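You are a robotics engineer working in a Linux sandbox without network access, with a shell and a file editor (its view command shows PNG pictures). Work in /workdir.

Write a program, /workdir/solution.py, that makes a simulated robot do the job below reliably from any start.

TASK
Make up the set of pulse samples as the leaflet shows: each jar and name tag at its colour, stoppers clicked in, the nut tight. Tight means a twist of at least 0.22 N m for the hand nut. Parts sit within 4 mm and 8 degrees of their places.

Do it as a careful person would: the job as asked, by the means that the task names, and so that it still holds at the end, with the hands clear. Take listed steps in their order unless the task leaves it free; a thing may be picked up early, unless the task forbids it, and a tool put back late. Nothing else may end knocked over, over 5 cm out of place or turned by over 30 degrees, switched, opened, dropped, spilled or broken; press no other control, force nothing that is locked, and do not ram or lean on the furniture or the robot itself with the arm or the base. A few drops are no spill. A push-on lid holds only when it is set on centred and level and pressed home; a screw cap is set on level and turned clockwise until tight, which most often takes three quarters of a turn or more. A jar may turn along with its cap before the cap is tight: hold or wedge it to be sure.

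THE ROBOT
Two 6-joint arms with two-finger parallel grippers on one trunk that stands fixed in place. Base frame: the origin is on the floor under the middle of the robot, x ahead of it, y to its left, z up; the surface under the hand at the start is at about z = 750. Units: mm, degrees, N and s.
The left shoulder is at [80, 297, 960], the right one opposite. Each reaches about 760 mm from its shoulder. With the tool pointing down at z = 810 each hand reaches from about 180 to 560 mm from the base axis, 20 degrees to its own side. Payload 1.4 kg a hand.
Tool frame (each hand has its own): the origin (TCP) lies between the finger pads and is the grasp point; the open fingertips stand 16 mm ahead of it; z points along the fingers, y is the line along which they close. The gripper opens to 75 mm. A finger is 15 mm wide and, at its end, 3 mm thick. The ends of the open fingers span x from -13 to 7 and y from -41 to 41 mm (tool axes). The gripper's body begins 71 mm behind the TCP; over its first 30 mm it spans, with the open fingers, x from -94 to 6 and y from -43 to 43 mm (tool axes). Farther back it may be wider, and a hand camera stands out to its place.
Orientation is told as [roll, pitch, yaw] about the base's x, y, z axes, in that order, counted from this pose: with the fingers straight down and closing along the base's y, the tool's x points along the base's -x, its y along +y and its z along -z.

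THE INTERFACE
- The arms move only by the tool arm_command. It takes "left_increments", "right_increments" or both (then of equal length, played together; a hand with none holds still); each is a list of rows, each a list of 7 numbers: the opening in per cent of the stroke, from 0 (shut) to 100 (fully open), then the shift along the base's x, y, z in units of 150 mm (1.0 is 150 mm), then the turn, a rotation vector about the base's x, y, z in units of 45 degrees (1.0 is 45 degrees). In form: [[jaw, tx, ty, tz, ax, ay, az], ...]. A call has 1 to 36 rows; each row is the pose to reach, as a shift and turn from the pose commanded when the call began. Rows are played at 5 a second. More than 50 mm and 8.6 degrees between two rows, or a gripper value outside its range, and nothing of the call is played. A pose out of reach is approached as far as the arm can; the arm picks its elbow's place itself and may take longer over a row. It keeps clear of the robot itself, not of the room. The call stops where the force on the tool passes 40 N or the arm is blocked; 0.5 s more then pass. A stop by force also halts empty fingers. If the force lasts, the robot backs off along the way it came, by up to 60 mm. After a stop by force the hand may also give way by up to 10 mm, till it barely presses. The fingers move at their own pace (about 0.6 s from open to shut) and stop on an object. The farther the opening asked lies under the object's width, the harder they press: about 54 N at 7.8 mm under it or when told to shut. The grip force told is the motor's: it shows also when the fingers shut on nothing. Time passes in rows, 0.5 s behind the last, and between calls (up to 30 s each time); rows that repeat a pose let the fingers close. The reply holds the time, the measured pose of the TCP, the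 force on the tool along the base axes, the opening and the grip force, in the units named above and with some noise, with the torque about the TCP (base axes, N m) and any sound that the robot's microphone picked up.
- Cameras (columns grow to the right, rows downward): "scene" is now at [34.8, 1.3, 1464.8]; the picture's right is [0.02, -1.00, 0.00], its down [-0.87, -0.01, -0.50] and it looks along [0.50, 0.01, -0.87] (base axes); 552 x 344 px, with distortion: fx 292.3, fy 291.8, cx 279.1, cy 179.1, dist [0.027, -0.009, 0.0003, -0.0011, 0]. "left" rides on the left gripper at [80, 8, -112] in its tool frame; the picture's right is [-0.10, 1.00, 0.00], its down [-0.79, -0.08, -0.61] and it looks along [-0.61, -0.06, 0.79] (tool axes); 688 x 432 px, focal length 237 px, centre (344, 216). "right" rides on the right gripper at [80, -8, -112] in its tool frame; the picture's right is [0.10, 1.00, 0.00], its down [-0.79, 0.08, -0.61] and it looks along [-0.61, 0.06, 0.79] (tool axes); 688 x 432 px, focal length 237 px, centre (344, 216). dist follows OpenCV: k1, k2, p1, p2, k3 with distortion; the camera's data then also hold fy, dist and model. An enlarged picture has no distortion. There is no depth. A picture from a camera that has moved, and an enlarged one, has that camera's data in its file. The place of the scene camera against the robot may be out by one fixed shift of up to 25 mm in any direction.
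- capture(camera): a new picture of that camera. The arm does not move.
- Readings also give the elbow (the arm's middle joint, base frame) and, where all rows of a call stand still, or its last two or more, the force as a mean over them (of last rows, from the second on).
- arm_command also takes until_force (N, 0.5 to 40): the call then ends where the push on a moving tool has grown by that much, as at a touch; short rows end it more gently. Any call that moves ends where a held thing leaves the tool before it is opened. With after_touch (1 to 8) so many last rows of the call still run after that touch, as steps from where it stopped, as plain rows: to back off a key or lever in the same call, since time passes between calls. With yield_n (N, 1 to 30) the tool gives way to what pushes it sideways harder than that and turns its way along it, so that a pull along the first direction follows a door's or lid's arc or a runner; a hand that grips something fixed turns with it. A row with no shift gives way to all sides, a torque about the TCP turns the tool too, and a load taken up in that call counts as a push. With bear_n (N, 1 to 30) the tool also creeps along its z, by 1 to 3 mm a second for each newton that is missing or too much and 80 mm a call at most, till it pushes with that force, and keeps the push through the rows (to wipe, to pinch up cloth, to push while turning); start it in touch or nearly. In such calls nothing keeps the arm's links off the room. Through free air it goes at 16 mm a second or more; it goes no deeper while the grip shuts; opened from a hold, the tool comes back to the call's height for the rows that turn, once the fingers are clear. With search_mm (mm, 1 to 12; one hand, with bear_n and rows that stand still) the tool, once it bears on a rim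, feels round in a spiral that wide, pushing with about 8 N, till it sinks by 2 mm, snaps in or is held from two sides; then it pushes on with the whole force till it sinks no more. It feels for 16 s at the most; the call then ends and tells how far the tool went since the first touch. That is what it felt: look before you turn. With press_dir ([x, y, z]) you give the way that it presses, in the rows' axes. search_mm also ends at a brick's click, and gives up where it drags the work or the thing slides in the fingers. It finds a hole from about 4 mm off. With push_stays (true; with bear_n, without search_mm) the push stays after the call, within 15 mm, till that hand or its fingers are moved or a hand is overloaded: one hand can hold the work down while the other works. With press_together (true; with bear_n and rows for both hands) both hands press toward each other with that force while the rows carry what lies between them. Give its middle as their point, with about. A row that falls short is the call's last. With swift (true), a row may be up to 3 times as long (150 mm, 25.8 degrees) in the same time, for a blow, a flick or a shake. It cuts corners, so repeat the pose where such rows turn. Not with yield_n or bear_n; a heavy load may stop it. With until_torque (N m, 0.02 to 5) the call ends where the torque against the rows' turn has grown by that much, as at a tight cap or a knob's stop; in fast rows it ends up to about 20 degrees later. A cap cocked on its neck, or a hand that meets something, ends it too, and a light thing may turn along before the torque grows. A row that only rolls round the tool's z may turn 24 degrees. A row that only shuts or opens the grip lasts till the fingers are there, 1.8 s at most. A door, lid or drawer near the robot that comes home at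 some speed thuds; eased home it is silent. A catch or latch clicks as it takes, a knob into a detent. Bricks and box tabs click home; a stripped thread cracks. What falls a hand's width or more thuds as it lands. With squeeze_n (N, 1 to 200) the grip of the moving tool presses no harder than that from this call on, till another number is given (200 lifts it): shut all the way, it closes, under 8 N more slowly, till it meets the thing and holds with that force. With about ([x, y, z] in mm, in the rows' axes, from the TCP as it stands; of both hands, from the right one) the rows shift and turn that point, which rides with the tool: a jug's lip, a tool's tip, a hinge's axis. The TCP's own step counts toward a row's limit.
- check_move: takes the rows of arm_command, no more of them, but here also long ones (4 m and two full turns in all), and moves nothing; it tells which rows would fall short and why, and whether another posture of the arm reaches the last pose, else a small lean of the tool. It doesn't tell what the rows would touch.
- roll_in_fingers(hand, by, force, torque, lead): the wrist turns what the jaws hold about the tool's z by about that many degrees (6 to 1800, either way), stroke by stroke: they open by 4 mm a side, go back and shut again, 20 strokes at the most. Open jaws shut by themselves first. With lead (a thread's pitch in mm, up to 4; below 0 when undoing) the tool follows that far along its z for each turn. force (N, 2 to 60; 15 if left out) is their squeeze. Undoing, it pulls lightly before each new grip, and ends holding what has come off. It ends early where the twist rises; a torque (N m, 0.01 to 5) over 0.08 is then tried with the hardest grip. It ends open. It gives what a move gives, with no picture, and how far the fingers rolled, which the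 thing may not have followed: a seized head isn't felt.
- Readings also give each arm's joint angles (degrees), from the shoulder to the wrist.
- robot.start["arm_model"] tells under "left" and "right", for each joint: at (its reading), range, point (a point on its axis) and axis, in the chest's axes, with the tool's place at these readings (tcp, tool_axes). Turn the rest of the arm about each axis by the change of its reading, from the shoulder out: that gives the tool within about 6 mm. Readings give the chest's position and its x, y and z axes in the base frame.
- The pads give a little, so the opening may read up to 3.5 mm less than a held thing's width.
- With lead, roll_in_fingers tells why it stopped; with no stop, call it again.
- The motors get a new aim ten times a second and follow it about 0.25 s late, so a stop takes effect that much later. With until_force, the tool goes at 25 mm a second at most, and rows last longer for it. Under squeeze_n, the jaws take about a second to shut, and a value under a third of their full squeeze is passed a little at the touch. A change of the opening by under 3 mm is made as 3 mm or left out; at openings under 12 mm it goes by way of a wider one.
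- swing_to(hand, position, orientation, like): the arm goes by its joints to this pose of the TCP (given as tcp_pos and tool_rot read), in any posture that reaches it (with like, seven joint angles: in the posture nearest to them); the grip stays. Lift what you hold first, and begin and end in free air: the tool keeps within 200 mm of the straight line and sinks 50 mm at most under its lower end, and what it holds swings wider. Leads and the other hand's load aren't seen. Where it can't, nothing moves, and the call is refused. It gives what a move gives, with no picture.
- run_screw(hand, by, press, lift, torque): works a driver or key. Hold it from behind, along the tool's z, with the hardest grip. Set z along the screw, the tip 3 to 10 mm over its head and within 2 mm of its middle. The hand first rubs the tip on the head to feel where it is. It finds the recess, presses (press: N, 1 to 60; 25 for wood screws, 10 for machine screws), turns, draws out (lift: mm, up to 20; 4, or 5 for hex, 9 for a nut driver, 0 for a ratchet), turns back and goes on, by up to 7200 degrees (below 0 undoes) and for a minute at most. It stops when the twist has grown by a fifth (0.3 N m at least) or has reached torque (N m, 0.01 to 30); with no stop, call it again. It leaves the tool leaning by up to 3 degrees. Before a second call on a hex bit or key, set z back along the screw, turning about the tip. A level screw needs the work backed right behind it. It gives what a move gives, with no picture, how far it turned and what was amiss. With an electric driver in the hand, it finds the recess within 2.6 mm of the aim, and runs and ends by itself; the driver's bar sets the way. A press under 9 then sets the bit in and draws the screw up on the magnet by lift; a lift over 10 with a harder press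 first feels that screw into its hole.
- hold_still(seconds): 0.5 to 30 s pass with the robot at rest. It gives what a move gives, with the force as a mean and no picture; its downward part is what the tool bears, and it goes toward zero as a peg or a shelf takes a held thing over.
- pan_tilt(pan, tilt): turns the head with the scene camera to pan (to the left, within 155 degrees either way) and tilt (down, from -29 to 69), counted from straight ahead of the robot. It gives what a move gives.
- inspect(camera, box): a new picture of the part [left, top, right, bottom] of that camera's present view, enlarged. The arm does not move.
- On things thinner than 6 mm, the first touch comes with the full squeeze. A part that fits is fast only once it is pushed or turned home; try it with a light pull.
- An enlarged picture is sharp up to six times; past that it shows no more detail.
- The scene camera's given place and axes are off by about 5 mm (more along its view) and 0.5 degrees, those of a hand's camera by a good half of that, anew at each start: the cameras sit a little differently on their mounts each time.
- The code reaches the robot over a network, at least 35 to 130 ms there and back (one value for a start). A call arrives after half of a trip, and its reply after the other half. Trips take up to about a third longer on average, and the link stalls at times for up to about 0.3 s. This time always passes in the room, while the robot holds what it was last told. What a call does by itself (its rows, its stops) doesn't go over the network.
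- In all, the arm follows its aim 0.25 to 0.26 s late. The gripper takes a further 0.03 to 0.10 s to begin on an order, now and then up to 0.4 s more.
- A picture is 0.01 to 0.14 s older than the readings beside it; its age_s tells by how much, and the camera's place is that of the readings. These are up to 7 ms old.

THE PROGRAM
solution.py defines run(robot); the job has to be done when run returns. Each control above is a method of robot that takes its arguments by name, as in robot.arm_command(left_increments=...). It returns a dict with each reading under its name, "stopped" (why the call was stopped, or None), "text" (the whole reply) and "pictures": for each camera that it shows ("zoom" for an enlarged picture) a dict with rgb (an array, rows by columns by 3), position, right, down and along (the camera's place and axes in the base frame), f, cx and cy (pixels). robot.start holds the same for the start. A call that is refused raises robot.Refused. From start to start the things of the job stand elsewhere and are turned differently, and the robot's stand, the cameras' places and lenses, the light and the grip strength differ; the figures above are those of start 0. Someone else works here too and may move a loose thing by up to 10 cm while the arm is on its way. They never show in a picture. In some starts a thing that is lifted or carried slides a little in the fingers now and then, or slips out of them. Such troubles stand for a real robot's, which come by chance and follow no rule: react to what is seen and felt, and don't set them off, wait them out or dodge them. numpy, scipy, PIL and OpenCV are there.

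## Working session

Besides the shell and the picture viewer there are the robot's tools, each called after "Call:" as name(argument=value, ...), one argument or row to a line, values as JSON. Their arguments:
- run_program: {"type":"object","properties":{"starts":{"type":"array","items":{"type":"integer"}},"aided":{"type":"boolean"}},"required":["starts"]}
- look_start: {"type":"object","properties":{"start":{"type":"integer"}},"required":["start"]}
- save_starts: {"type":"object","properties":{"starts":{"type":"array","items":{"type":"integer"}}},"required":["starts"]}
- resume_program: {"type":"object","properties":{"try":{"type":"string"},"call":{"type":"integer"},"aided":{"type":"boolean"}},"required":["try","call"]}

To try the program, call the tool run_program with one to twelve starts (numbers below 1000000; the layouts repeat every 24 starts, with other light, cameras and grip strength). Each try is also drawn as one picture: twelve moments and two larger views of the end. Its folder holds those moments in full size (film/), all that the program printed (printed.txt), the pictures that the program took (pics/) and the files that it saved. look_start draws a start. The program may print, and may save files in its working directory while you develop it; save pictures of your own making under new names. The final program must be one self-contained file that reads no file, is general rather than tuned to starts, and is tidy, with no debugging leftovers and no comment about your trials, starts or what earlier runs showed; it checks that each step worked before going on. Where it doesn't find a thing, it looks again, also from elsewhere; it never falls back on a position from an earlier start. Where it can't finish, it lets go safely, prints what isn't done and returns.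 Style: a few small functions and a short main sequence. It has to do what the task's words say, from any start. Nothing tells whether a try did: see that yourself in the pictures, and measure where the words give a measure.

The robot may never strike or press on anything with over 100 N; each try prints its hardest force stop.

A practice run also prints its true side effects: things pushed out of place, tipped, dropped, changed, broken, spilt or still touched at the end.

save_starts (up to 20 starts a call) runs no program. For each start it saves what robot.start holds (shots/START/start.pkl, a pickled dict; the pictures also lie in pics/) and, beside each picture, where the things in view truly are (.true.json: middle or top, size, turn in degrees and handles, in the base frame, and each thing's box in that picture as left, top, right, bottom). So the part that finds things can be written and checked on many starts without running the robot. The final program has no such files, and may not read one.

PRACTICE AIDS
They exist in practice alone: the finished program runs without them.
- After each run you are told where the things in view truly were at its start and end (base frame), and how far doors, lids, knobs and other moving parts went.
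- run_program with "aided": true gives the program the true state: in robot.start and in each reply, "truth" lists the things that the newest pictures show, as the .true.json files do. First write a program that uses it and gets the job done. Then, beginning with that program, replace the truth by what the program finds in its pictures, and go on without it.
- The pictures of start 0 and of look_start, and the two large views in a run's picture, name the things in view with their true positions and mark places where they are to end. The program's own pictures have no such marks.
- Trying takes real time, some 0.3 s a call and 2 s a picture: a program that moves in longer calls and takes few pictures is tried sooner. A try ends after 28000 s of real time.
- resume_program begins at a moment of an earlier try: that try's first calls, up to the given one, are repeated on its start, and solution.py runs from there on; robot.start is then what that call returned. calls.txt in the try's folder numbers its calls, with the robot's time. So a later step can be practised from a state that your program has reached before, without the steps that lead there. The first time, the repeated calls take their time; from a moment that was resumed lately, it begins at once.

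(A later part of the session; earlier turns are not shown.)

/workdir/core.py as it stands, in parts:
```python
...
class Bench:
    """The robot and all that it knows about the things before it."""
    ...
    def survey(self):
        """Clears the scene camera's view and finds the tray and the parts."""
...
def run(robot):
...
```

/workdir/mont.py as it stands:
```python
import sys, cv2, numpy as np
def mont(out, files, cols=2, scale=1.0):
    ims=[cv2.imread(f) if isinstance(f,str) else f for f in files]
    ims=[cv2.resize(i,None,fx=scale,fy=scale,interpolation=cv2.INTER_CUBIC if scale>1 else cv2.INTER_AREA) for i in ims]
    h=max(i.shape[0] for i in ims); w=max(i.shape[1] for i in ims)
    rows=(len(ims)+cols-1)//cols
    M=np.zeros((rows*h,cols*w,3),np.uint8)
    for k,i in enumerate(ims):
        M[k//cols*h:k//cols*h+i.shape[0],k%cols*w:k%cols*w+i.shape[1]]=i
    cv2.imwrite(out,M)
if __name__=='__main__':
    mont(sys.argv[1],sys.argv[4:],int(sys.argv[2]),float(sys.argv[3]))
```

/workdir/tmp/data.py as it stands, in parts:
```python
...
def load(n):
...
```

Call:
run_program(
  starts=[206,208,211,212,213,214,215,200],
)

```text
start 206: the program ran to its end; ended at 2262 s after 946 calls; force stops 0; side effects: none; picture: runs/035_start206/film.png
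truly, at the start (base frame, mm): black sample jar middle [523.0, 353.0, 781.0], turned 178.0 degrees; black name tag middle [553.0, 35.0, 772.0], turned -85.0 degrees; red sample jar middle [401.0, 264.0, 781.0], turned 145.0 degrees; red name tag middle [533.0, -248.0, 772.0], turned -98.0 degrees; green sample jar middle [572.0, 283.0, 781.0], turned 166.0 degrees; green name tag middle [548.0, 101.0, 772.0], turned -85.0 degrees; yellow sample jar middle [604.0, 495.0, 781.0], turned 165.0 degrees; yellow name tag middle [543.0, 166.0, 772.0], turned -85.0 degrees; white sample jar middle [281.0, 294.0, 781.0], turned 68.0 degrees; white name tag middle [552.0, -117.0, 772.0], turned -98.0 degrees; orange sample jar middle [376.0, 336.0, 781.0], turned -178.0 degrees; orange name tag middle [543.0, -183.0, 772.0], turned -98.0 degrees; keeper bar middle [619.0, 3.0, 769.0], turned -90.0 degrees; small stopper middle [330.0, -325.0, 765.0], turned 122.0 degrees; small stopper middle [304.0, -521.0, 765.0], turned -43.0 degrees; small stopper middle [441.0, -317.0, 765.0], turned -25.0 degrees
truly, at the end (base frame, mm): black sample jar middle [475.0, 152.0, 789.0], turned -137.0 degrees; black name tag middle [553.0, 35.0, 772.0], turned -85.0 degrees; red sample jar middle [466.0, 92.0, 789.0], turned 123.0 degrees; red name tag middle [533.0, -248.0, 772.0], turned -98.0 degrees; green sample jar middle [466.0, 27.0, 789.0], turned 88.0 degrees; green name tag middle [548.0, 101.0, 772.0], turned -85.0 degrees; yellow sample jar middle [463.0, -74.0, 789.0], turned 55.0 degrees; yellow name tag middle [543.0, 166.0, 772.0], turned -85.0 degrees; white sample jar middle [461.0, -138.0, 789.0], turned 47.0 degrees; white name tag middle [552.0, -117.0, 772.0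], turned -98.0 degrees; orange sample jar middle [460.0, -205.0, 789.0], turned 86.0 degrees; orange name tag middle [543.0, -183.0, 772.0], turned -98.0 degrees; keeper bar middle [619.0, 3.0, 769.0], turned -90.0 degrees; small stopper middle [460.0, -205.0, 826.0], turned 140.0 degrees; small stopper middle [461.0, -138.0, 826.0], turned 20.0 degrees; small stopper middle [463.0, -74.0, 826.0], turned 6.0 degrees
Setback: the stopper of the black jar does not go in
Setback: the stopper of the black jar does not go in
Setback: the left arm cannot reach [331. -39. 778.]
Setback: the stopper of the black jar does not go in
Setback: the left arm cannot reach [337. -45. 782.]
Setback: the stopper of the black jar does not go in
Not done: stopper of the black jar, black name tag, red name tag, green name tag, yellow name tag, white name tag, orange name tag, keeper bar, hand nut, tightening the nut

start 208: the program ran to its end; ended at 1432 s after 623 calls; force stops 0; side effects: none; picture: runs/035_start208/film.png
truly, at the start (base frame, mm): black sample jar middle [625.0, 388.0, 781.0], turned -158.0 degrees; black name tag middle [547.0, 82.0, 772.0], turned -89.0 degrees; red sample jar middle [270.0, 191.0, 781.0], turned -179.0 degrees; red name tag middle [548.0, -177.0, 772.0], turned -90.0 degrees; green sample jar middle [450.0, 352.0, 781.0], turned 145.0 degrees; green name tag middle [546.0, 148.0, 772.0], turned -89.0 degrees; yellow sample jar middle [553.0, 468.0, 781.0], turned 45.0 degrees; yellow name tag middle [545.0, 214.0, 772.0], turned -89.0 degrees; white sample jar middle [259.0, 317.0, 781.0], turned -62.0 degrees; white name tag middle [549.0, -45.0, 772.0], turned -90.0 degrees; orange sample jar middle [329.0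, 461.0, 781.0], turned 61.0 degrees; orange name tag middle [548.0, -111.0, 772.0], turned -90.0 degrees; keeper bar middle [614.0, 44.0, 769.0], turned -90.0 degrees; small stopper middle [270.0, -205.0, 765.0], turned 125.0 degrees; small stopper middle [367.0, -331.0, 765.0], turned 130.0 degrees; small stopper middle [403.0, -260.0, 765.0], turned 113.0 degrees
truly, at the end (base frame, mm): black sample jar middle [460.0, 213.0, 789.0], turned -180.0 degrees; black name tag middle [414.0, 212.0, 776.0], turned -91.0 degrees; red sample jar middle [460.0, 147.0, 789.0], turned -128.0 degrees; red name tag middle [414.0, 146.0, 776.0], turned -90.0 degrees; green sample jar middle [459.0, 79.0, 789.0], turned 35.0 degrees; green name tag middle [414.0, 80.0, 776.0], turned -90.0 degrees; yellow sample jar middle [459.0, -20.0, 789.0], turned -42.0 degrees; yellow name tag middle [414.0, -20.0, 776.0], turned -90.0 degrees; white sample jar middle [460.0, -87.0, 789.0], turned -33.0 degrees; white name tag middle [413.0, -86.0, 776.0], turned -90.0 degrees; orange sample jar middle [459.0, -153.0, 789.0], turned -56.0 degrees; orange name tag middle [414.0, -152.0, 776.0], turned -90.0 degrees; keeper bar middle [460.0, 30.0, 829.0], turned -90.0 degrees; small stopper middle [459.0, -153.0, 826.0], turned 76.0 degrees; small stopper middle [460.0, -87.0, 826.0], turned 165.0 degrees; small stopper middle [459.0, -20.0, 826.0], turned 141.0 degrees
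Setback: the green jar is not where it was
The set is made up; the wrist read 0.63 N m against the nut.

start 211: the program ran to its end; ended at 1445 s after 592 calls; force stops 0; side effects: none; picture: runs/035_start211/film.png
truly, at the start (base frame, mm): black sample jar middle [529.0, 431.0, 781.0], turned -168.0 degrees; black name tag middle [543.0, 84.0, 772.0], turned -92.0 degrees; red sample jar middle [312.0, 232.0, 781.0], turned 180.0 degrees; red name tag middle [549.0, -182.0, 772.0], turned -87.0 degrees; green sample jar middle [556.0, 336.0, 781.0], turned -163.0 degrees; green name tag middle [546.0, 150.0, 772.0], turned -92.0 degrees; yellow sample jar middle [516.0, 540.0, 781.0], turned -140.0 degrees; yellow name tag middle [548.0, 216.0, 772.0], turned -92.0 degrees; white sample jar middle [367.0, 308.0, 781.0], turned -101.0 degrees; white name tag middle [543.0, -50.0, 772.0], turned -87.0 degrees; orange sample jar middle [379.0, 394.0, 781.0], turned -180.0 degrees; orange name tag middle [546.0, -116.0, 772.0], turned -87.0 degrees; keeper bar middle [630.0, 34.0, 769.0], turned -85.0 degrees; small stopper middle [270.0, -176.0, 765.0], turned -9.0 degrees; small stopper middle [366.0, -301.0, 765.0], turned -21.0 degrees; small stopper middle [622.0, -254.0, 765.0], turned -27.0 degrees
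truly, at the end (base frame, mm): black sample jar middle [460.0, 212.0, 789.0], turned 119.0 degrees; black name tag middle [414.0, 212.0, 776.0], turned -90.0 degrees; red sample jar middle [459.0, 145.0, 789.0], turned -172.0 degrees; red name tag middle [414.0, 146.0, 776.0], turned -90.0 degrees; green sample jar middle [459.0, 80.0, 789.0], turned 118.0 degrees; green name tag middle [414.0, 80.0, 776.0], turned -90.0 degrees; yellow sample jar middle [458.0, -21.0, 789.0], turned 122.0 degrees; yellow name tag middle [413.0, -20.0, 776.0], turned -90.0 degrees; white sample jar middle [459.0, -85.0, 789.0], turned -148.0 degrees; white name tag middle [413.0, -87.0, 776.0], turned -90.0 degrees; orange sample jar middle [459.0, -153.0, 789.0], turned 68.0 degrees; orange name tag middle [413.0, -153.0, 776.0], turned -90.0 degrees; keeper bar middle [460.0, 31.0, 829.0], turned -90.0 degrees; small stopper middle [459.0, -153.0, 826.0], turned -64.0 degrees; small stopper middle [459.0, -85.0, 826.0], turned 8.0 degrees; small stopper middle [459.0, 145.0, 826.0], turned 16.0 degrees
The set is made up; the wrist read 0.60 N m against the nut.

start 212: the program ran to its end; ended at 1397 s after 582 calls; force stops 0; side effects: none; picture: runs/035_start212/film.png
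truly, at the start (base frame, mm): black sample jar middle [496.0, 410.0, 781.0], turned -81.0 degrees; black name tag middle [533.0, 20.0, 772.0], turned -96.0 degrees; red sample jar middle [241.0, 204.0, 781.0], turned -76.0 degrees; red name tag middle [557.0, -249.0, 772.0], turned -84.0 degrees; green sample jar middle [386.0, 249.0, 781.0], turned 176.0 degrees; green name tag middle [540.0, 85.0, 772.0], turned -96.0 degrees; yellow sample jar middle [556.0, 508.0, 781.0], turned -139.0 degrees; yellow name tag middle [548.0, 151.0, 772.0], turned -96.0 degrees; white sample jar middle [475.0, 300.0, 781.0], turned 158.0 degrees; white name tag middle [543.0, -118.0, 772.0], turned -84.0 degrees; orange sample jar middle [302.0, 349.0, 781.0], turned 59.0 degrees; orange name tag middle [550.0, -184.0, 772.0], turned -84.0 degrees; keeper bar middle [632.0, -41.0, 769.0], turned -92.0 degrees; small stopper middle [438.0, -410.0, 765.0], turned -12.0 degrees; small stopper middle [430.0, -539.0, 765.0], turned 79.0 degrees; small stopper middle [406.0, -339.0, 765.0], turned 86.0 degrees
truly, at the end (base frame, mm): black sample jar middle [461.0, 161.0, 789.0], turned -160.0 degrees; black name tag middle [414.0, 162.0, 776.0], turned -90.0 degrees; red sample jar middle [461.0, 95.0, 789.0], turned -57.0 degrees; red name tag middle [414.0, 96.0, 776.0], turned -90.0 degrees; green sample jar middle [459.0, 30.0, 789.0], turned 103.0 degrees; green name tag middle [414.0, 30.0, 776.0], turned -90.0 degrees; yellow sample jar middle [460.0, -71.0, 789.0], turned 145.0 degrees; yellow name tag middle [414.0, -70.0, 776.0], turned -90.0 degrees; white sample jar middle [460.0, -137.0, 789.0], turned 109.0 degrees; white name tag middle [414.0, -136.0, 776.0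], turned -91.0 degrees; orange sample jar middle [459.0, -203.0, 789.0], turned -58.0 degrees; orange name tag middle [414.0, -202.0, 776.0], turned -90.0 degrees; keeper bar middle [461.0, -19.0, 829.0], turned -90.0 degrees; small stopper middle [460.0, -137.0, 826.0], turned 26.0 degrees; small stopper middle [460.0, -71.0, 826.0], turned 142.0 degrees; small stopper middle [459.0, -203.0, 826.0], turned 106.0 degrees
Setback: the red jar is not where it was
The set is made up; the wrist read 0.52 N m against the nut.

start 213: the program ran to its end; ended at 424 s after 210 calls; force stops 0; side effects: none; picture: runs/035_start213/film.png
truly, at the start (base frame, mm): black name tag middle [557.0, -31.0, 772.0], turned -88.0 degrees; red sample jar middle [308.0, 272.0, 781.0], turned -17.0 degrees; red name tag middle [547.0, -257.0, 772.0], turned -89.0 degrees; green sample jar middle [380.0, 211.0, 781.0], turned 4.0 degrees; green name tag middle [555.0, 35.0, 772.0], turned -88.0 degrees; yellow sample jar middle [609.0, 402.0, 781.0], turned -60.0 degrees; yellow name tag middle [553.0, 101.0, 772.0], turned -88.0 degrees; white sample jar middle [452.0, 299.0, 781.0], turned -169.0 degrees; white name tag middle [546.0, -125.0, 772.0], turned -89.0 degrees; orange sample jar middle [423.0, 411.0, 781.0], turned -95.0 degrees; orange name tag middle [546.0, -191.0, 772.0], turned -89.0 degrees; keeper bar middle [620.0, -88.0, 769.0], turned -91.0 degrees; small stopper middle [544.0, -390.0, 765.0], turned -49.0 degrees; small stopper middle [301.0, -410.0, 765.0], turned -68.0 degrees; small stopper middle [418.0, -403.0, 765.0], turned 35.0 degrees; small stopper middle [506.0, -477.0, 765.0], turned -38.0 degrees
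truly, at the end (base frame, mm): black sample jar middle [461.0, 111.0, 789.0], turned 56.0 degrees; black name tag middle [557.0, -31.0, 772.0], turned -88.0 degrees; red sample jar middle [461.0, 45.0, 789.0], turned -42.0 degrees; red name tag middle [547.0, -257.0, 772.0], turned -89.0 degrees; green sample jar middle [461.0, -21.0, 789.0], turned -49.0 degrees; green name tag middle [555.0, 35.0, 772.0], turned -88.0 degrees; yellow sample jar middle [461.0, -121.0, 789.0], turned -131.0 degrees; yellow name tag middle [553.0, 101.0, 772.0], turned -88.0 degrees; white sample jar middle [452.0, 299.0, 781.0], turned -169.0 degrees; white name tag middle [546.0, -125.0, 772.0], turned -89.0 degrees; orange sample jar middle [461.0, -253.0, 789.0], turned 153.0 degrees; orange name tag middle [546.0, -191.0, 772.0], turned -89.0 degrees; keeper bar middle [620.0, -88.0, 769.0], turned -91.0 degrees; small stopper middle [544.0, -390.0, 765.0], turned -49.0 degrees; small stopper middle [301.0, -410.0, 765.0], turned -68.0 degrees; small stopper middle [418.0, -403.0, 765.0], turned 35.0 degrees
Setback: not found or not in reach: white jar
Setback: not found or not in reach: white jar
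Setback: not found or not in reach: white jar
Setback: not found or not in reach: white jar
Setback: not found or not in reach: white jar
Setback: not found or not in reach: white jar
Not done: white jar, stopper of the black jar, stopper of the red jar, stopper of the green jar, stopper of the yellow jar, stopper of the white jar, stopper of the orange jar, black name tag, red name tag, green name tag, yellow name tag, white name tag, orange name tag, keeper bar, hand nut, tightening the nut

start 214: the program ran to its end; ended at 1454 s after 613 calls; force stops 0; side effects: none; picture: runs/035_start214/film.png
truly, at the start (base frame, mm): black sample jar middle [599.0, 353.0, 781.0], turned 162.0 degrees; black name tag middle [554.0, 136.0, 772.0], turned -86.0 degrees; red sample jar middle [359.0, 389.0, 781.0], turned -162.0 degrees; red name tag middle [543.0, -127.0, 772.0], turned -85.0 degrees; green sample jar middle [471.0, 348.0, 781.0], turned 172.0 degrees; green name tag middle [550.0, 202.0, 772.0], turned -86.0 degrees; yellow sample jar middle [513.0, 527.0, 781.0], turned -162.0 degrees; yellow name tag middle [546.0, 268.0, 772.0], turned -86.0 degrees; white sample jar middle [451.0, 431.0, 781.0], turned -115.0 degrees; white name tag middle [532.0, 5.0, 772.0], turned -85.0 degrees; orange sample jar middle [343.0, 506.0, 781.0], turned -154.0 degrees; orange name tag middle [538.0, -61.0, 772.0], turned -85.0 degrees; keeper bar middle [646.0, 96.0, 769.0], turned -86.0 degrees; small stopper middle [325.0, -262.0, 765.0], turned 41.0 degrees; small stopper middle [404.0, -279.0, 765.0], turned 168.0 degrees; small stopper middle [412.0, -203.0, 765.0], turned -120.0 degrees
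truly, at the end (base frame, mm): black sample jar middle [458.0, 262.0, 789.0], turned 152.0 degrees; black name tag middle [413.0, 261.0, 776.0], turned -90.0 degrees; red sample jar middle [460.0, 195.0, 789.0], turned 167.0 degrees; red name tag middle [414.0, 196.0, 776.0], turned -90.0 degrees; green sample jar middle [459.0, 129.0, 789.0], turned 83.0 degrees; green name tag middle [413.0, 130.0, 776.0], turned -90.0 degrees; yellow sample jar middle [459.0, 30.0, 789.0], turned 90.0 degrees; yellow name tag middle [414.0, 30.0, 776.0], turned -90.0 degrees; white sample jar middle [458.0, -36.0, 789.0], turned 155.0 degrees; white name tag middle [413.0, -37.0, 776.0], turned -90.0 degrees; orange sample jar middle [460.0, -102.0, 789.0], turned 130.0 degrees; orange name tag middle [413.0, -103.0, 776.0], turned -90.0 degrees; keeper bar middle [460.0, 80.0, 829.0], turned -90.0 degrees; small stopper middle [460.0, -102.0, 826.0], turned 58.0 degrees; small stopper middle [459.0, 30.0, 826.0], turned -157.0 degrees; small stopper middle [459.0, 129.0, 826.0], turned -89.0 degrees
The set is made up; the wrist read 0.52 N m against the nut.

start 215: the program ran to its end; ended at 1519 s after 628 calls; force stops 0; side effects: none; picture: runs/035_start215/film.png
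truly, at the start (base frame, mm): black sample jar middle [521.0, 387.0, 781.0], turned 150.0 degrees; black name tag middle [549.0, 73.0, 772.0], turned -85.0 degrees; red sample jar middle [295.0, 348.0, 781.0], turned -138.0 degrees; red name tag middle [553.0, -173.0, 772.0], turned -83.0 degrees; green sample jar middle [508.0, 298.0, 781.0], turned -171.0 degrees; green name tag middle [544.0, 139.0, 772.0], turned -85.0 degrees; yellow sample jar middle [554.0, 515.0, 781.0], turned -152.0 degrees; yellow name tag middle [538.0, 205.0, 772.0], turned -85.0 degrees; white sample jar middle [414.0, 382.0, 781.0], turned -174.0 degrees; white name tag middle [536.0, -42.0, 772.0], turned -83.0 degrees; orange sample jar middle [413.0, 554.0, 781.0], turned 118.0 degrees; orange name tag middle [544.0, -107.0, 772.0], turned -83.0 degrees; keeper bar middle [619.0, 29.0, 769.0], turned -90.0 degrees; small stopper middle [351.0, -142.0, 765.0], turned 150.0 degrees; small stopper middle [302.0, -391.0, 765.0], turned 104.0 degrees; small stopper middle [409.0, -241.0, 765.0], turned 172.0 degrees
truly, at the end (base frame, mm): black sample jar middle [460.0, 213.0, 789.0], turned -174.0 degrees; black name tag middle [414.0, 211.0, 776.0], turned -90.0 degrees; red sample jar middle [460.0, 145.0, 789.0], turned 145.0 degrees; red name tag middle [414.0, 146.0, 776.0], turned -90.0 degrees; green sample jar middle [461.0, 79.0, 789.0], turned 115.0 degrees; green name tag middle [414.0, 80.0, 776.0], turned -90.0 degrees; yellow sample jar middle [461.0, -21.0, 789.0], turned 114.0 degrees; yellow name tag middle [413.0, -20.0, 776.0], turned -90.0 degrees; white sample jar middle [460.0, -87.0, 789.0], turned 129.0 degrees; white name tag middle [414.0, -87.0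, 776.0], turned -90.0 degrees; orange sample jar middle [458.0, -152.0, 789.0], turned 44.0 degrees; orange name tag middle [413.0, -153.0, 776.0], turned -90.0 degrees; keeper bar middle [460.0, 30.0, 829.0], turned -90.0 degrees; small stopper middle [461.0, -21.0, 826.0], turned 157.0 degrees; small stopper middle [458.0, -152.0, 826.0], turned 51.0 degrees; small stopper middle [461.0, 79.0, 826.0], turned -151.0 degrees
Setback: the stopper of the orange jar is not where it was
The set is made up; the wrist read 0.51 N m against the nut.

start 200: the program ran to its end; ended at 1584 s after 638 calls; force stops 1, the hardest at 40 N; side effects: none; picture: runs/035_start200/film.png
truly, at the start (base frame, mm): black sample jar middle [469.0, 442.0, 781.0], turned -71.0 degrees; black name tag middle [543.0, 133.0, 772.0], turned -90.0 degrees; red sample jar middle [329.0, 247.0, 781.0], turned -93.0 degrees; red name tag middle [547.0, -144.0, 772.0], turned -90.0 degrees; green name tag middle [544.0, 199.0, 772.0], turned -90.0 degrees; yellow sample jar middle [564.0, 531.0, 781.0], turned -58.0 degrees; yellow name tag middle [544.0, 265.0, 772.0], turned -90.0 degrees; white sample jar middle [261.0, 397.0, 781.0], turned 42.0 degrees; white name tag middle [547.0, -12.0, 772.0], turned -90.0 degrees; orange sample jar middle [397.0, 592.0, 781.0], turned 42.0 degrees; orange name tag middle [547.0, -78.0, 772.0], turned -90.0 degrees; keeper bar middle [625.0, -26.0, 769.0], turned -91.0 degrees; small stopper middle [387.0, -270.0, 765.0], turned 1.0 degrees; small stopper middle [404.0, -373.0, 765.0], turned 168.0 degrees; small stopper middle [509.0, -275.0, 765.0], turned -23.0 degrees; small stopper middle [595.0, -441.0, 765.0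], turned 172.0 degrees
truly, at the end (base frame, mm): black sample jar middle [462.0, 261.0, 789.0], turned -48.0 degrees; black name tag middle [414.0, 261.0, 776.0], turned -90.0 degrees; red sample jar middle [460.0, 195.0, 789.0], turned -96.0 degrees; red name tag middle [414.0, 196.0, 776.0], turned -91.0 degrees; green sample jar middle [459.0, 129.0, 789.0], turned 102.0 degrees; green name tag middle [414.0, 130.0, 776.0], turned -90.0 degrees; yellow sample jar middle [461.0, 30.0, 789.0], turned -130.0 degrees; yellow name tag middle [414.0, 30.0, 776.0], turned -90.0 degrees; white sample jar middle [459.0, -37.0, 789.0], turned -50.0 degrees; white name tag middle [414.0, -37.0, 776.0], turned -90.0 degrees; orange sample jar middle [458.0, -102.0, 789.0], turned -45.0 degrees; orange name tag middle [413.0, -103.0, 776.0], turned -90.0 degrees; keeper bar middle [461.0, 80.0, 829.0], turned -91.0 degrees; small stopper middle [458.0, -102.0, 826.0], turned 21.0 degrees; small stopper middle [459.0, -37.0, 826.0], turned -147.0 degrees; small stopper middle [461.0, 30.0, 826.0], turned 13.0 degrees
Setback: a move of the left arm fell short: stopped in row 10 (left hand): the force on the tool passed its limit at 40 N (the readings are from after the stop); the commanded pose is now the measured one
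The set is made up; the wrist read 0.52 N m against the nut.
```

```bash
cd /workdir; ls runs/035_start213/pics | grep png | tr '\n' ' ' | cut -c1-1500; echo; python3 - <<'E'
import cv2,glob
from mont import mont
d='runs/035_start213/pics/'
f=sorted(glob.glob(d+'*_scene.png')); print(f)
E
```

```text
000_left.png 000_right.png 000_scene.png 003_scene.png 004_zoom.png 005_scene.png 006_zoom.png 007_zoom.png 008_zoom.png 009_zoom.png 010_zoom.png 011_zoom.png 015_zoom.png 017_left.png 020_left.png 022_left.png 025_left.png 027_left.png 030_left.png 033_left.png 035_left.png 041_zoom.png 044_right.png 046_right.png 049_right.png 051_right.png 054_right.png 056_right.png 059_right.png 061_right.png 065_scene.png 066_zoom.png 067_scene.png 068_zoom.png 069_zoom.png 070_zoom.png 071_zoom.png 072_zoom.png 073_zoom.png 077_zoom.png 080_zoom.png 085_zoom.png 094_zoom.png 096_zoom.png 099_zoom.png 104_zoom.png 117_zoom.png 119_zoom.png 122_zoom.png 126_zoom.png 131_zoom.png 137_zoom.png 140_zoom.png 145_zoom.png 151_zoom.png 157_zoom.png 159_zoom.png 164_zoom.png 172_zoom.png 174_zoom.png 179_zoom.png 184_zoom.png 194_zoom.png 197_scene.png 198_zoom.png 199_scene.png 200_zoom.png 201_zoom.png 202_zoom.png 203_zoom.png 204_zoom.png 205_zoom.png 206_scene.png 207_zoom.png 208_scene.png 209_zoom.png 210_zoom.png 211_zoom.png 212_zoom.png 213_zoom.png 214_zoom.png 215_scene.png 216_zoom.png 217_scene.png 218_zoom.png 219_zoom.png 220_zoom.png 221_zoom.png 222_zoom.png 223_zoom.png 224_scene.png 225_zoom.png 226_scene.png 227_zoom.png 228_zoom.png 229_zoom.png 230_zoom.png 231_zoom.png 232_zoom.png 233_scene.png 234_zoom.png 235_scene.png 236_zoom.png 237_zoom.png 238_zoom.png 239_zoom.png 240_zoom.png 241_zoom.png 

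['runs/035_start213/pics/000_scene.png', 'runs/035_start213/pics/003_scene.png', 'runs/035_start213/pics/005_scene.png', 'runs/035_start213/pics/065_scene.png', 'runs/035_start213/pics/067_scene.png', 'runs/035_start213/pics/197_scene.png', 'runs/035_start213/pics/199_scene.png', 'runs/035_start213/pics/206_scene.png', 'runs/035_start213/pics/208_scene.png', 'runs/035_start213/pics/215_scene.png', 'runs/035_start213/pics/217_scene.png', 'runs/035_start213/pics/224_scene.png', 'runs/035_start213/pics/226_scene.png', 'runs/035_start213/pics/233_scene.png', 'runs/035_start213/pics/235_scene.png']
```

View /workdir/runs/035_start206/film.png

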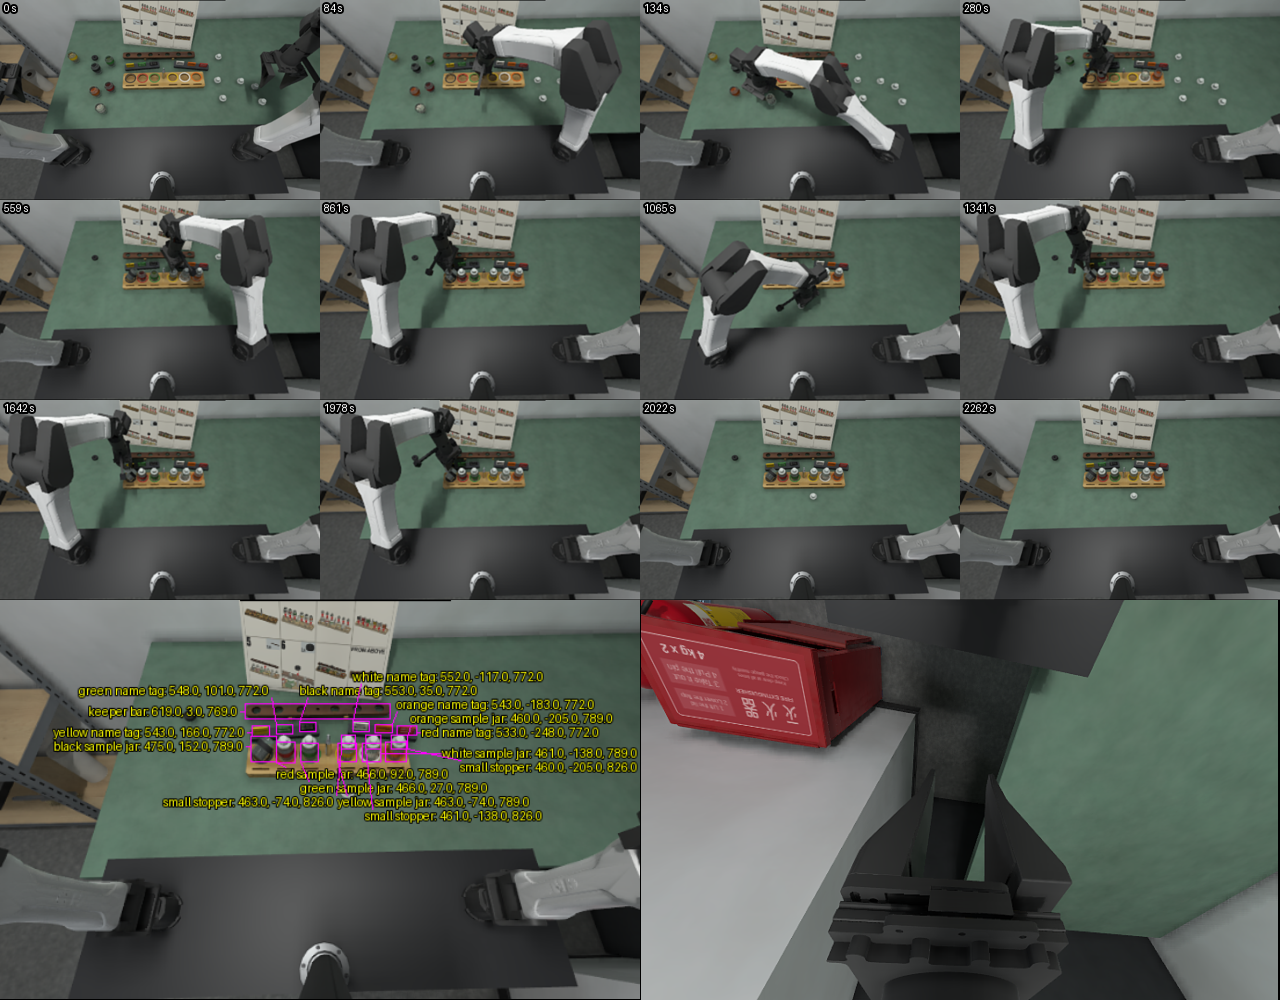

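```bash
cd /workdir; python3 - <<'E'
import cv2,glob,json,os
from mont import mont
d='runs/035_start206/pics/'
out=[]
for f in sorted(glob.glob(d+'*_zoom.json')):
    j=json.load(open(f)); n=os.path.basename(f)[:3]
    if 75<int(n)<560 and j['position'][2]<1200 and 60<j['position'][1]<330 and j['position'][0]>330: out.append((n,[round(x) for x in j['position']],round(j.get('time_s',0))))
print(out)
E
```

```text
[('165', [377, 160, 921], 0), ('177', [379, 162, 939], 0), ('188', [362, 185, 919], 0), ('196', [364, 186, 937], 0), ('198', [464, 295, 924], 0), ('203', [470, 298, 882], 0), ('207', [458, 154, 906], 0), ('216', [461, 154, 923], 0), ('231', [473, 74, 876], 0), ('242', [473, 82, 897], 0), ('377', [372, 212, 954], 0), ('387', [370, 214, 955], 0), ('398', [372, 211, 953], 0), ('412', [385, 206, 968], 0), ('428', [386, 206, 967], 0), ('444', [384, 205, 966], 0), ('460', [387, 204, 970], 0), ('554', [362, 183, 955], 0)]
```

```bash
cd /workdir; python3 - <<'E'
import cv2
from mont import mont
d='runs/035_start213/pics/'
mont('tmp/v.png',[cv2.resize(cv2.imread(d+n),(516,324)) for n in ['067_scene.png','068_zoom.png','071_zoom.png','199_scene.png','200_zoom.png','203_zoom.png']],3,1)
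E
```

```text
(no output)
```

View /workdir/tmp/v.png

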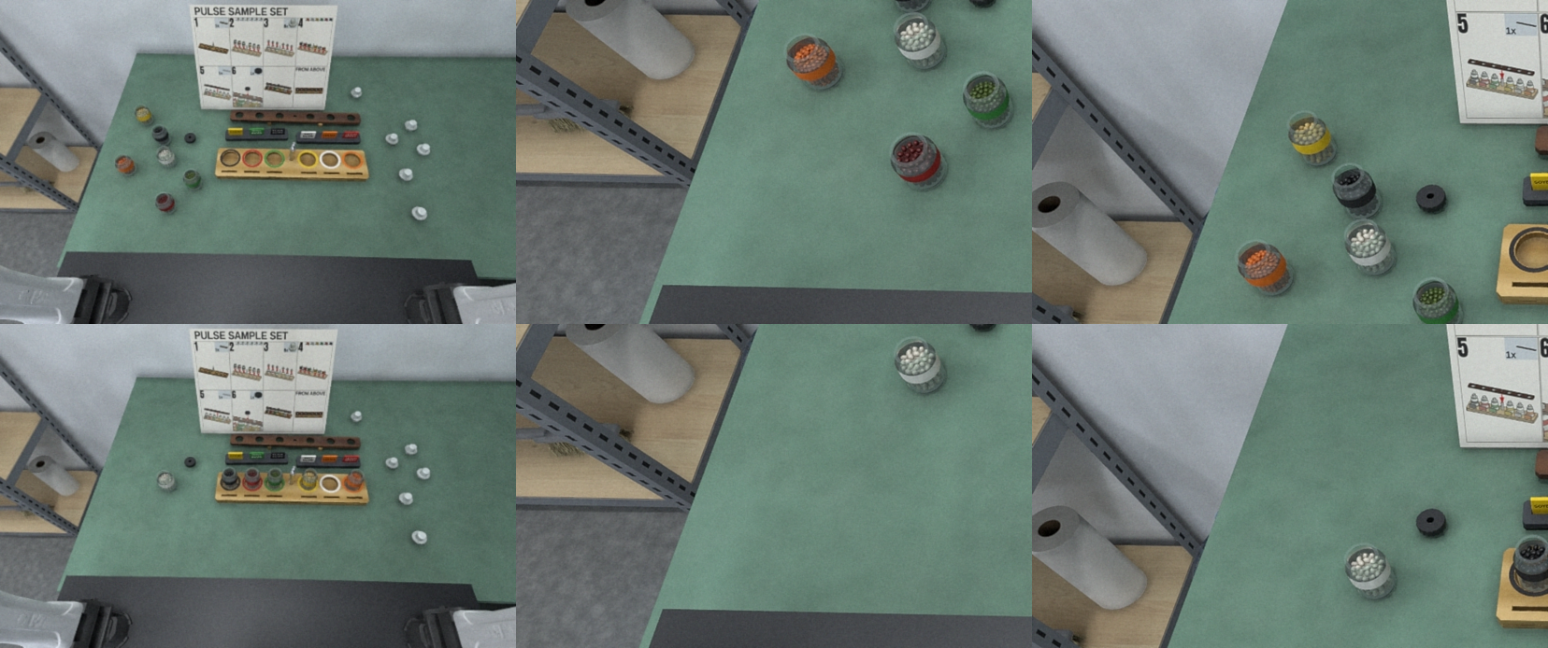

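```bash
cd /workdir; cat runs/035_start213/pics/068_zoom.json | tr -d ' \n' | cut -c1-420; echo; cat > tmp/resurvey.py <<'E'
"""resurvey.py run: replays the first survey on a run's saved pictures."""
import sys,glob,json,pickle,cv2,numpy as np
sys.path.insert(0,'/workdir')
import core
from core import *
np.set_printoptions(precision=1,suppress=True,linewidth=200)
def pic(f):
    j=json.load(open(f[:-4]+'.json')); j['rgb']=cv2.imread(f)[...,::-1].copy(); return j
class Replay:
    Refused=KeyError
    def __init__(s,run,first=3):
        d=f'/workdir/runs/{run}/pics/'
        s.start=pickle.load(open(f"/workdir/shots/{int(run.split('start')[1])%24}/start.pkl",'rb'))
        s.start['pictures']['scene']=pic(d+'000_scene.png')
        s.files=[f for f in sorted(glob.glob(d+'*.png')) if int(f.split('/')[-1][:3])>=first]
    def capture(s,camera): return {'pictures':{'scene':pic(s.files.pop(0))}}
    def inspect(s,camera,box): return {'pictures':{'zoom':pic(s.files.pop(0))}}
def surveyed(run):
    b=Bench(Replay(run))
    for a in b.arms: a.parked=True
    b.survey(); return b
if __name__=='__main__':
    b=surveyed(sys.argv[1])
E
python3 tmp/resurvey.py 035_start213
```

```text
{"position":[34.9,1.7,1464.9],"right":[0.0208,-0.9998,0.0],"down":[-0.8658,-0.0181,-0.5001],"along":[0.5,0.0104,-0.866],"f":758.2,"cx":696.7,"cy":76.6,"age_s":0.125}

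   search keeper bar 0.74 [623.8 -97.  764. ]
   search green name tag 0.94 [558.8  25.9 754. ]
   search orange name tag 0.98 [ 550.3 -200.6  754. ]
   search red name tag 0.99 [ 551.1 -266.8  754. ]
   search yellow name tag 0.97 [556.8  92.  754. ]
   search black name tag 0.63 [560.7 -40.5 754. ]
   search white name tag 0.8 [ 549.9 -134.8  754. ]
   search stopper of the black jar 0.95 [ 602.3 -471.1  750. ]
   search stopper of the red jar 0.94 [ 743.2 -318.1  750. ]
   search stopper of the green jar 0.93 [ 548.3 -399.1  750. ]
   search stopper of the yellow jar 0.92 [ 423.3 -412.6  750. ]
   search stopper of the white jar 0.91 [ 305.6 -419.9  750. ]
   search stopper of the orange jar 0.91 [ 510.3 -486.1  750. ]
   search green jar 0.62 [384.2 201.4 750. ]
   search orange jar 0.65 [427.4 400.6 750. ]
   search red jar 0.64 [313.  262.6 750. ]
   search yellow jar 0.67 [613.  391.5 750. ]
   search black jar 0.57 [533.6 319.7 750. ]
   search white jar 0.47 [456.  288.7 750. ]
   search fallen white jar 0.6 (array([848.4, 244.5, 772.5]), np.float64(178.2648807290458))
   search hand nut 0.8 [540.4 236.2 750. ]
```

```bash
cd /workdir; python3 - <<'E'
import cv2
from mont import mont
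d='runs/035_start206/pics/'
T=[]
for n in ['188','196','377','387','398','412','428','554']:
    i=cv2.resize(cv2.imread(d+n+'_zoom.png'),(430,270)); cv2.putText(i,n,(4,16),0,0.6,(0,255,255),2); T.append(i)
mont('tmp/w.png',T,4,1)
E
```

```text
(no output)
```

View /workdir/tmp/w.png

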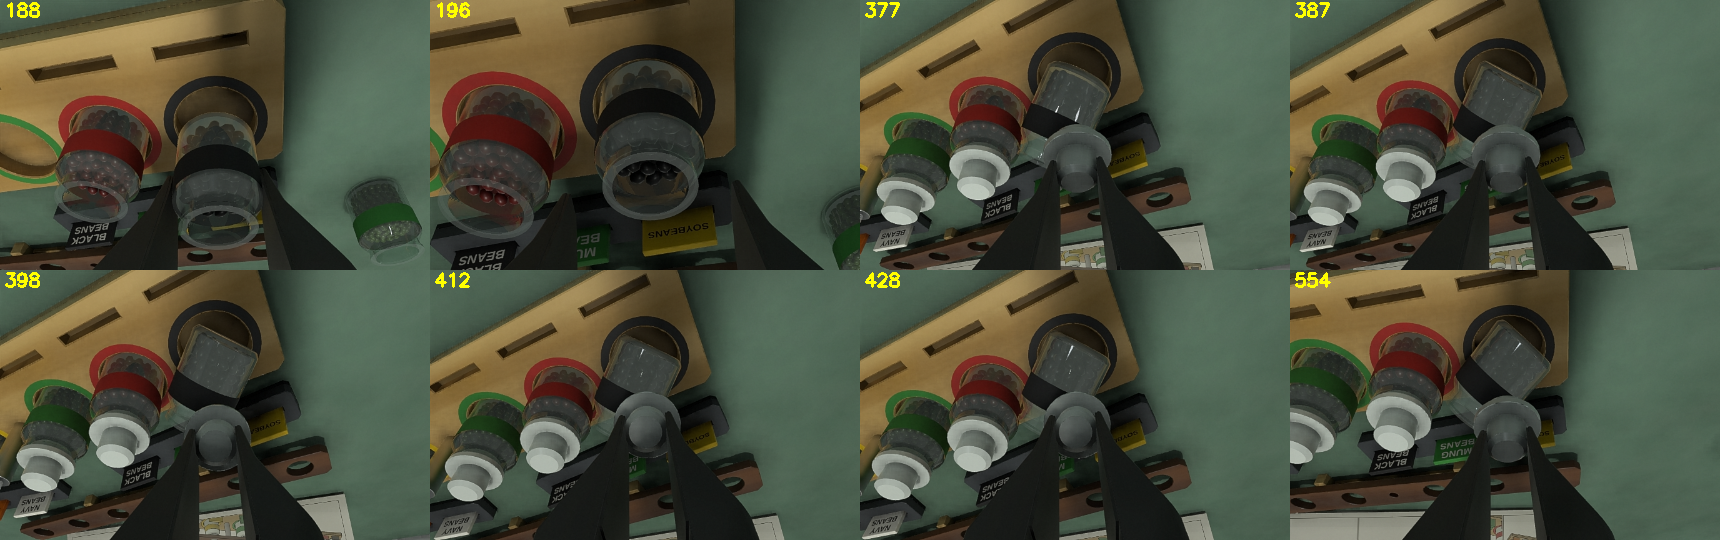

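```bash
cd /workdir; python3 - <<'E'
import cv2,glob,json,os
from mont import mont
d='runs/035_start206/pics/'
T=[]
for f in sorted(glob.glob(d+'*_zoom.png')):
    n=os.path.basename(f)[:3]
    if 196<int(n)<250:
        j=json.load(open(f[:-3]+'json'))
        i=cv2.resize(cv2.imread(f),(430,270)); cv2.putText(i,n+str([round(x) for x in j['position']]),(4,16),0,0.6,(0,255,255),2); T.append(i)
fs=sorted(glob.glob('runs/035_start206/film/*'))
for f in fs[3:5]:
    i=cv2.imread(f); h,w=i.shape[:2]; T.append(cv2.resize(i[int(.2*h):int(.55*h),int(.3*w):int(.65*w)],(430,270),interpolation=cv2.INTER_CUBIC))
mont('tmp/w.png',T[:12],4,1); print(len(T))
E
awk '$2>275 && $2<380' runs/035_start206/calls.txt | awk '{printf "%s:%s:%s ",$1,$2,substr($4,1,3)}'
```

```text
11
145:280.4:arm 146:282.5:arm 147:283.9:arm 148:285.9:arm 149:285.9:ins 150:291.0:arm 151:291.0:ins 152:292.4:arm 153:294.9:arm 154:297.3:arm 155:297.4:ins 156:298.9:arm 157:300.3:arm 158:304.9:arm 159:305.0:ins 160:309.4:arm 161:313.8:arm 162:316.2:arm 163:318.4:arm 164:319.7:arm 165:321.7:arm 166:321.8:ins 167:326.3:arm 168:326.4:ins 169:327.8:arm 170:330.3:arm 171:332.7:arm 172:332.8:ins 173:334.3:arm 174:335.7:arm 175:342.7:arm 176:342.8:ins 177:347.2:arm 178:351.6:arm 179:354.0:arm 180:359.8:arm 181:361.8:arm 182:363.1:arm 183:365.1:arm 184:365.2:ins 185:375.4:arm 186:375.4:ins 187:377.4:arm 188:378.8:arm 
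```

View /workdir/tmp/w.png

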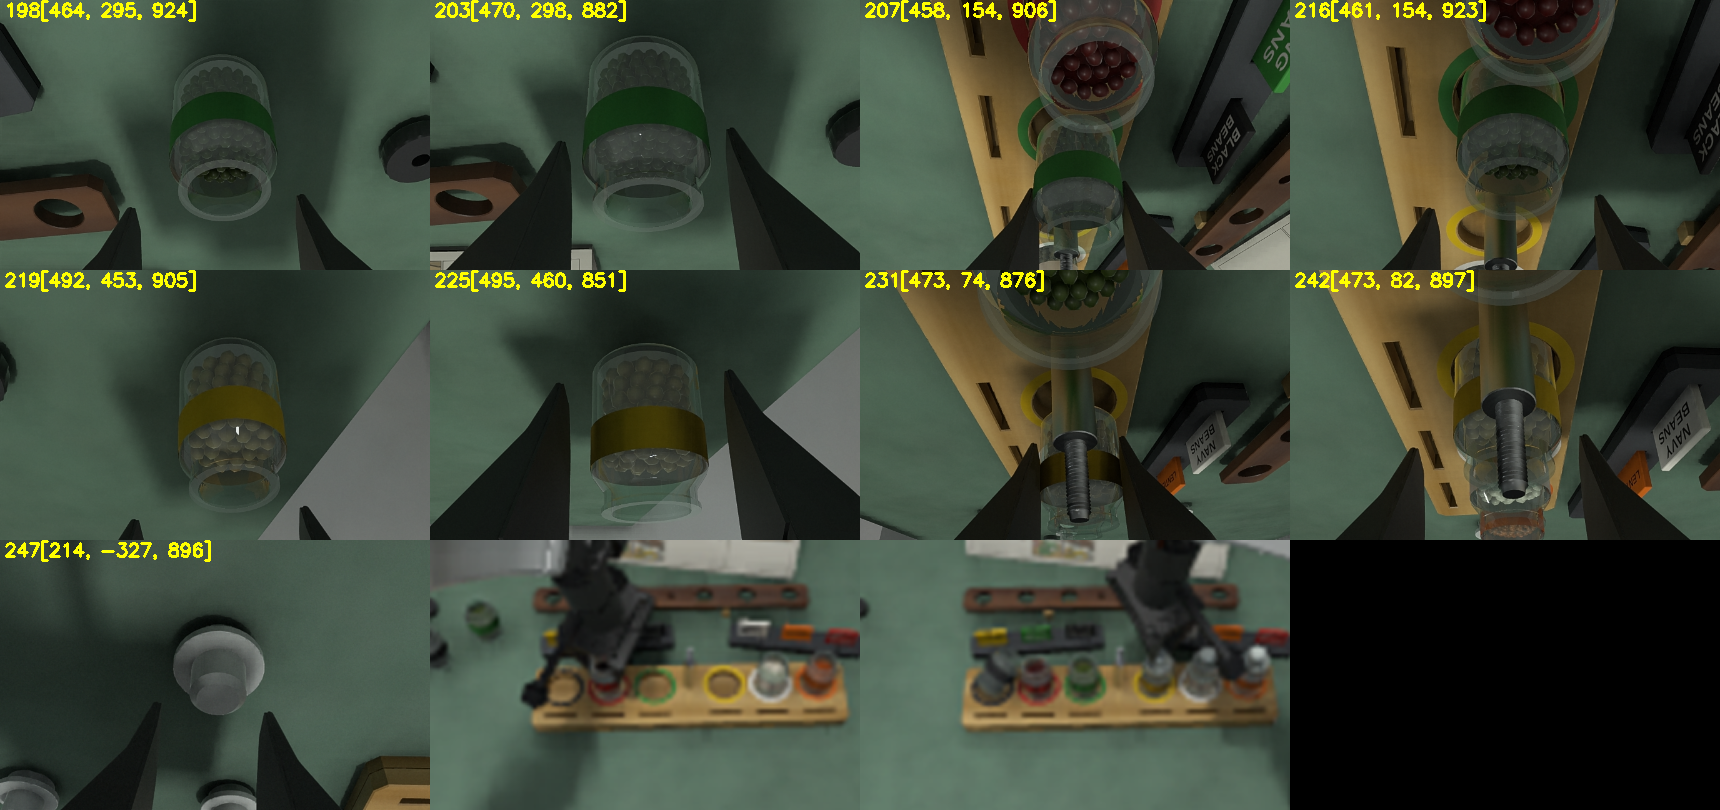

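```bash
cd /workdir; cat > solution.py <<'E'
def run(robot):
    print(robot.start.get("left_tcp_pos"), robot.start.get("left_tool_rot"))
    robot.arm_command(left_increments=[[80,0,0,0.2*k,0,0,0] for k in (1,2,3,4,4,4)])
    robot.swing_to(hand="left", position=[60,500,990], orientation=[0,0,85])
    robot.inspect(camera="scene", box=[200,100,360,200])
E
awk '$2>375 && $2<470' runs/035_start206/calls.txt | awk '{printf "%s:%s:%s ",$1,$2,substr($4,1,3)}'
```

```text
185:375.4:arm 186:375.4:ins 187:377.4:arm 188:378.8:arm 189:380.6:arm 190:383.2:arm 191:387.6:arm 192:387.6:ins 193:389.2:arm 194:390.8:arm 195:398.6:arm 196:400.4:arm 197:400.4:ins 198:405.1:arm 199:409.5:arm 200:413.9:arm 201:416.3:arm 202:422.5:arm 203:428.6:arm 204:431.2:arm 205:432.6:arm 206:434.6:arm 207:434.6:ins 208:437.1:arm 209:439.4:swi 210:441.1:swi 211:444.1:arm 212:444.2:ins 213:446.7:arm 214:446.8:ins 215:448.3:arm 216:449.9:arm 217:454.7:arm 218:454.8:ins 219:459.3:arm 220:463.7:arm 221:468.1:arm 
```

Call:
resume_program(
  try="runs/035_start206",
  call=184,
)

```text
start 206: the program ran to its end; ended at 369 s after 3 calls; force stops 0; side effects: none; picture: runs/036_start206/film.png
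truly, at the start (base frame, mm): black sample jar middle [523.0, 353.0, 781.0], turned 178.0 degrees; black name tag middle [553.0, 35.0, 772.0], turned -85.0 degrees; red sample jar middle [401.0, 264.0, 781.0], turned 145.0 degrees; red name tag middle [533.0, -248.0, 772.0], turned -98.0 degrees; green sample jar middle [572.0, 283.0, 781.0], turned 166.0 degrees; green name tag middle [548.0, 101.0, 772.0], turned -85.0 degrees; yellow sample jar middle [604.0, 495.0, 781.0], turned 165.0 degrees; yellow name tag middle [543.0, 166.0, 772.0], turned -85.0 degrees; white sample jar middle [281.0, 294.0, 781.0], turned 68.0 degrees; white name tag middle [552.0, -117.0, 772.0], turned -98.0 degrees; orange sample jar middle [376.0, 336.0, 781.0], turned -178.0 degrees; orange name tag middle [543.0, -183.0, 772.0], turned -98.0 degrees; keeper bar middle [619.0, 3.0, 769.0], turned -90.0 degrees; small stopper middle [330.0, -325.0, 765.0], turned 122.0 degrees; small stopper middle [304.0, -521.0, 765.0], turned -43.0 degrees; small stopper middle [441.0, -317.0, 765.0], turned -25.0 degrees
truly, at the end (base frame, mm): black sample jar middle [461.0, 162.0, 789.0], turned 167.0 degrees; black name tag middle [553.0, 35.0, 772.0], turned -85.0 degrees; red sample jar middle [461.0, 95.0, 789.0], turned 124.0 degrees; red name tag middle [533.0, -248.0, 772.0], turned -98.0 degrees; green sample jar middle [461.0, 30.0, 789.0], turned 90.0 degrees; green name tag middle [548.0, 101.0, 772.0], turned -85.0 degrees; yellow sample jar middle [604.0, 495.0, 781.0], turned 165.0 degrees; yellow name tag middle [543.0, 166.0, 772.0], turned -85.0 degrees; white sample jar middle [459.0, -136.0, 789.0], turned 50.0 degrees; white name tag middle [552.0, -117.0, 772.0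], turned -98.0 degrees; orange sample jar middle [459.0, -203.0, 789.0], turned 86.0 degrees; orange name tag middle [543.0, -183.0, 772.0], turned -98.0 degrees; keeper bar middle [619.0, 3.0, 769.0], turned -90.0 degrees; small stopper middle [330.0, -325.0, 765.0], turned 122.0 degrees; small stopper middle [304.0, -521.0, 765.0], turned -43.0 degrees; small stopper middle [441.0, -317.0, 765.0], turned -25.0 degrees
[465.0, 43.7, 841.1] [-4.8, -16.8, -78.8]
```

```bash
cd /workdir; cat > solution.py <<'E'
def run(robot):
    print(robot.start.get("left_tcp_pos"), robot.start.get("left_tool_rot"), robot.start.get("left_joint angles"))
    robot.inspect(camera="scene", box=[170,70,370,195])
E
```

```text
(no output)
```

Call:
resume_program(
  try="runs/035_start206",
  call=201,
)

```text
start 206: the program ran to its end; ended at 416 s after 1 calls; force stops 0; side effects: sample yellow is still touched; picture: runs/037_start206/film.png
truly, at the start (base frame, mm): black sample jar middle [523.0, 353.0, 781.0], turned 178.0 degrees; black name tag middle [553.0, 35.0, 772.0], turned -85.0 degrees; red sample jar middle [401.0, 264.0, 781.0], turned 145.0 degrees; red name tag middle [533.0, -248.0, 772.0], turned -98.0 degrees; green sample jar middle [572.0, 283.0, 781.0], turned 166.0 degrees; green name tag middle [548.0, 101.0, 772.0], turned -85.0 degrees; yellow sample jar middle [604.0, 495.0, 781.0], turned 165.0 degrees; yellow name tag middle [543.0, 166.0, 772.0], turned -85.0 degrees; white sample jar middle [281.0, 294.0, 781.0], turned 68.0 degrees; white name tag middle [552.0, -117.0, 772.0], turned -98.0 degrees; orange sample jar middle [376.0, 336.0, 781.0], turned -178.0 degrees; orange name tag middle [543.0, -183.0, 772.0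], turned -98.0 degrees; keeper bar middle [619.0, 3.0, 769.0], turned -90.0 degrees; small stopper middle [330.0, -325.0, 765.0], turned 122.0 degrees; small stopper middle [304.0, -521.0, 765.0], turned -43.0 degrees; small stopper middle [441.0, -317.0, 765.0], turned -25.0 degrees
truly, at the end (base frame, mm): black sample jar middle [470.0, 147.0, 794.0], turned -174.0 degrees; black name tag middle [553.0, 35.0, 772.0], turned -85.0 degrees; red sample jar middle [461.0, 95.0, 789.0], turned 124.0 degrees; red name tag middle [533.0, -248.0, 772.0], turned -98.0 degrees; green sample jar middle [461.0, 30.0, 789.0], turned 90.0 degrees; green name tag middle [548.0, 101.0, 772.0], turned -85.0 degrees; yellow sample jar middle [458.0, -73.0, 802.0], turned 58.0 degrees; yellow name tag middle [543.0, 166.0, 772.0], turned -85.0 degrees; white sample jar middle [459.0, -136.0, 789.0], turned 50.0 degrees; white name tag middle [552.0, -117.0, 772.0], turned -98.0 degrees; orange sample jar middle [459.0, -203.0, 789.0], turned 86.0 degrees; orange name tag middle [543.0, -183.0, 772.0], turned -98.0 degrees; keeper bar middle [619.0, 3.0, 769.0], turned -90.0 degrees; small stopper middle [330.0, -325.0, 765.0], turned 122.0 degrees; small stopper middle [304.0, -521.0, 765.0], turned -43.0 degrees; small stopper middle [441.0, -317.0, 765.0], turned -25.0 degrees
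[462.7, -40.2, 804.9] [-4.5, -23.8, -87.3] [37.1, 62.3, 0.0, 49.6, 55.9, 68.9, -48.9]
```

```bash
cd /workdir; cat > solution.py <<'E'
import sys; sys.path.insert(0,'/workdir')
def run(robot):
    print(robot.start.get("left_tcp_pos"), robot.start.get("left_tool_rot"), robot.start.get("left_joint angles"))
    robot.inspect(camera="scene", box=[170,70,370,195])
E
```

```text
(no output)
```

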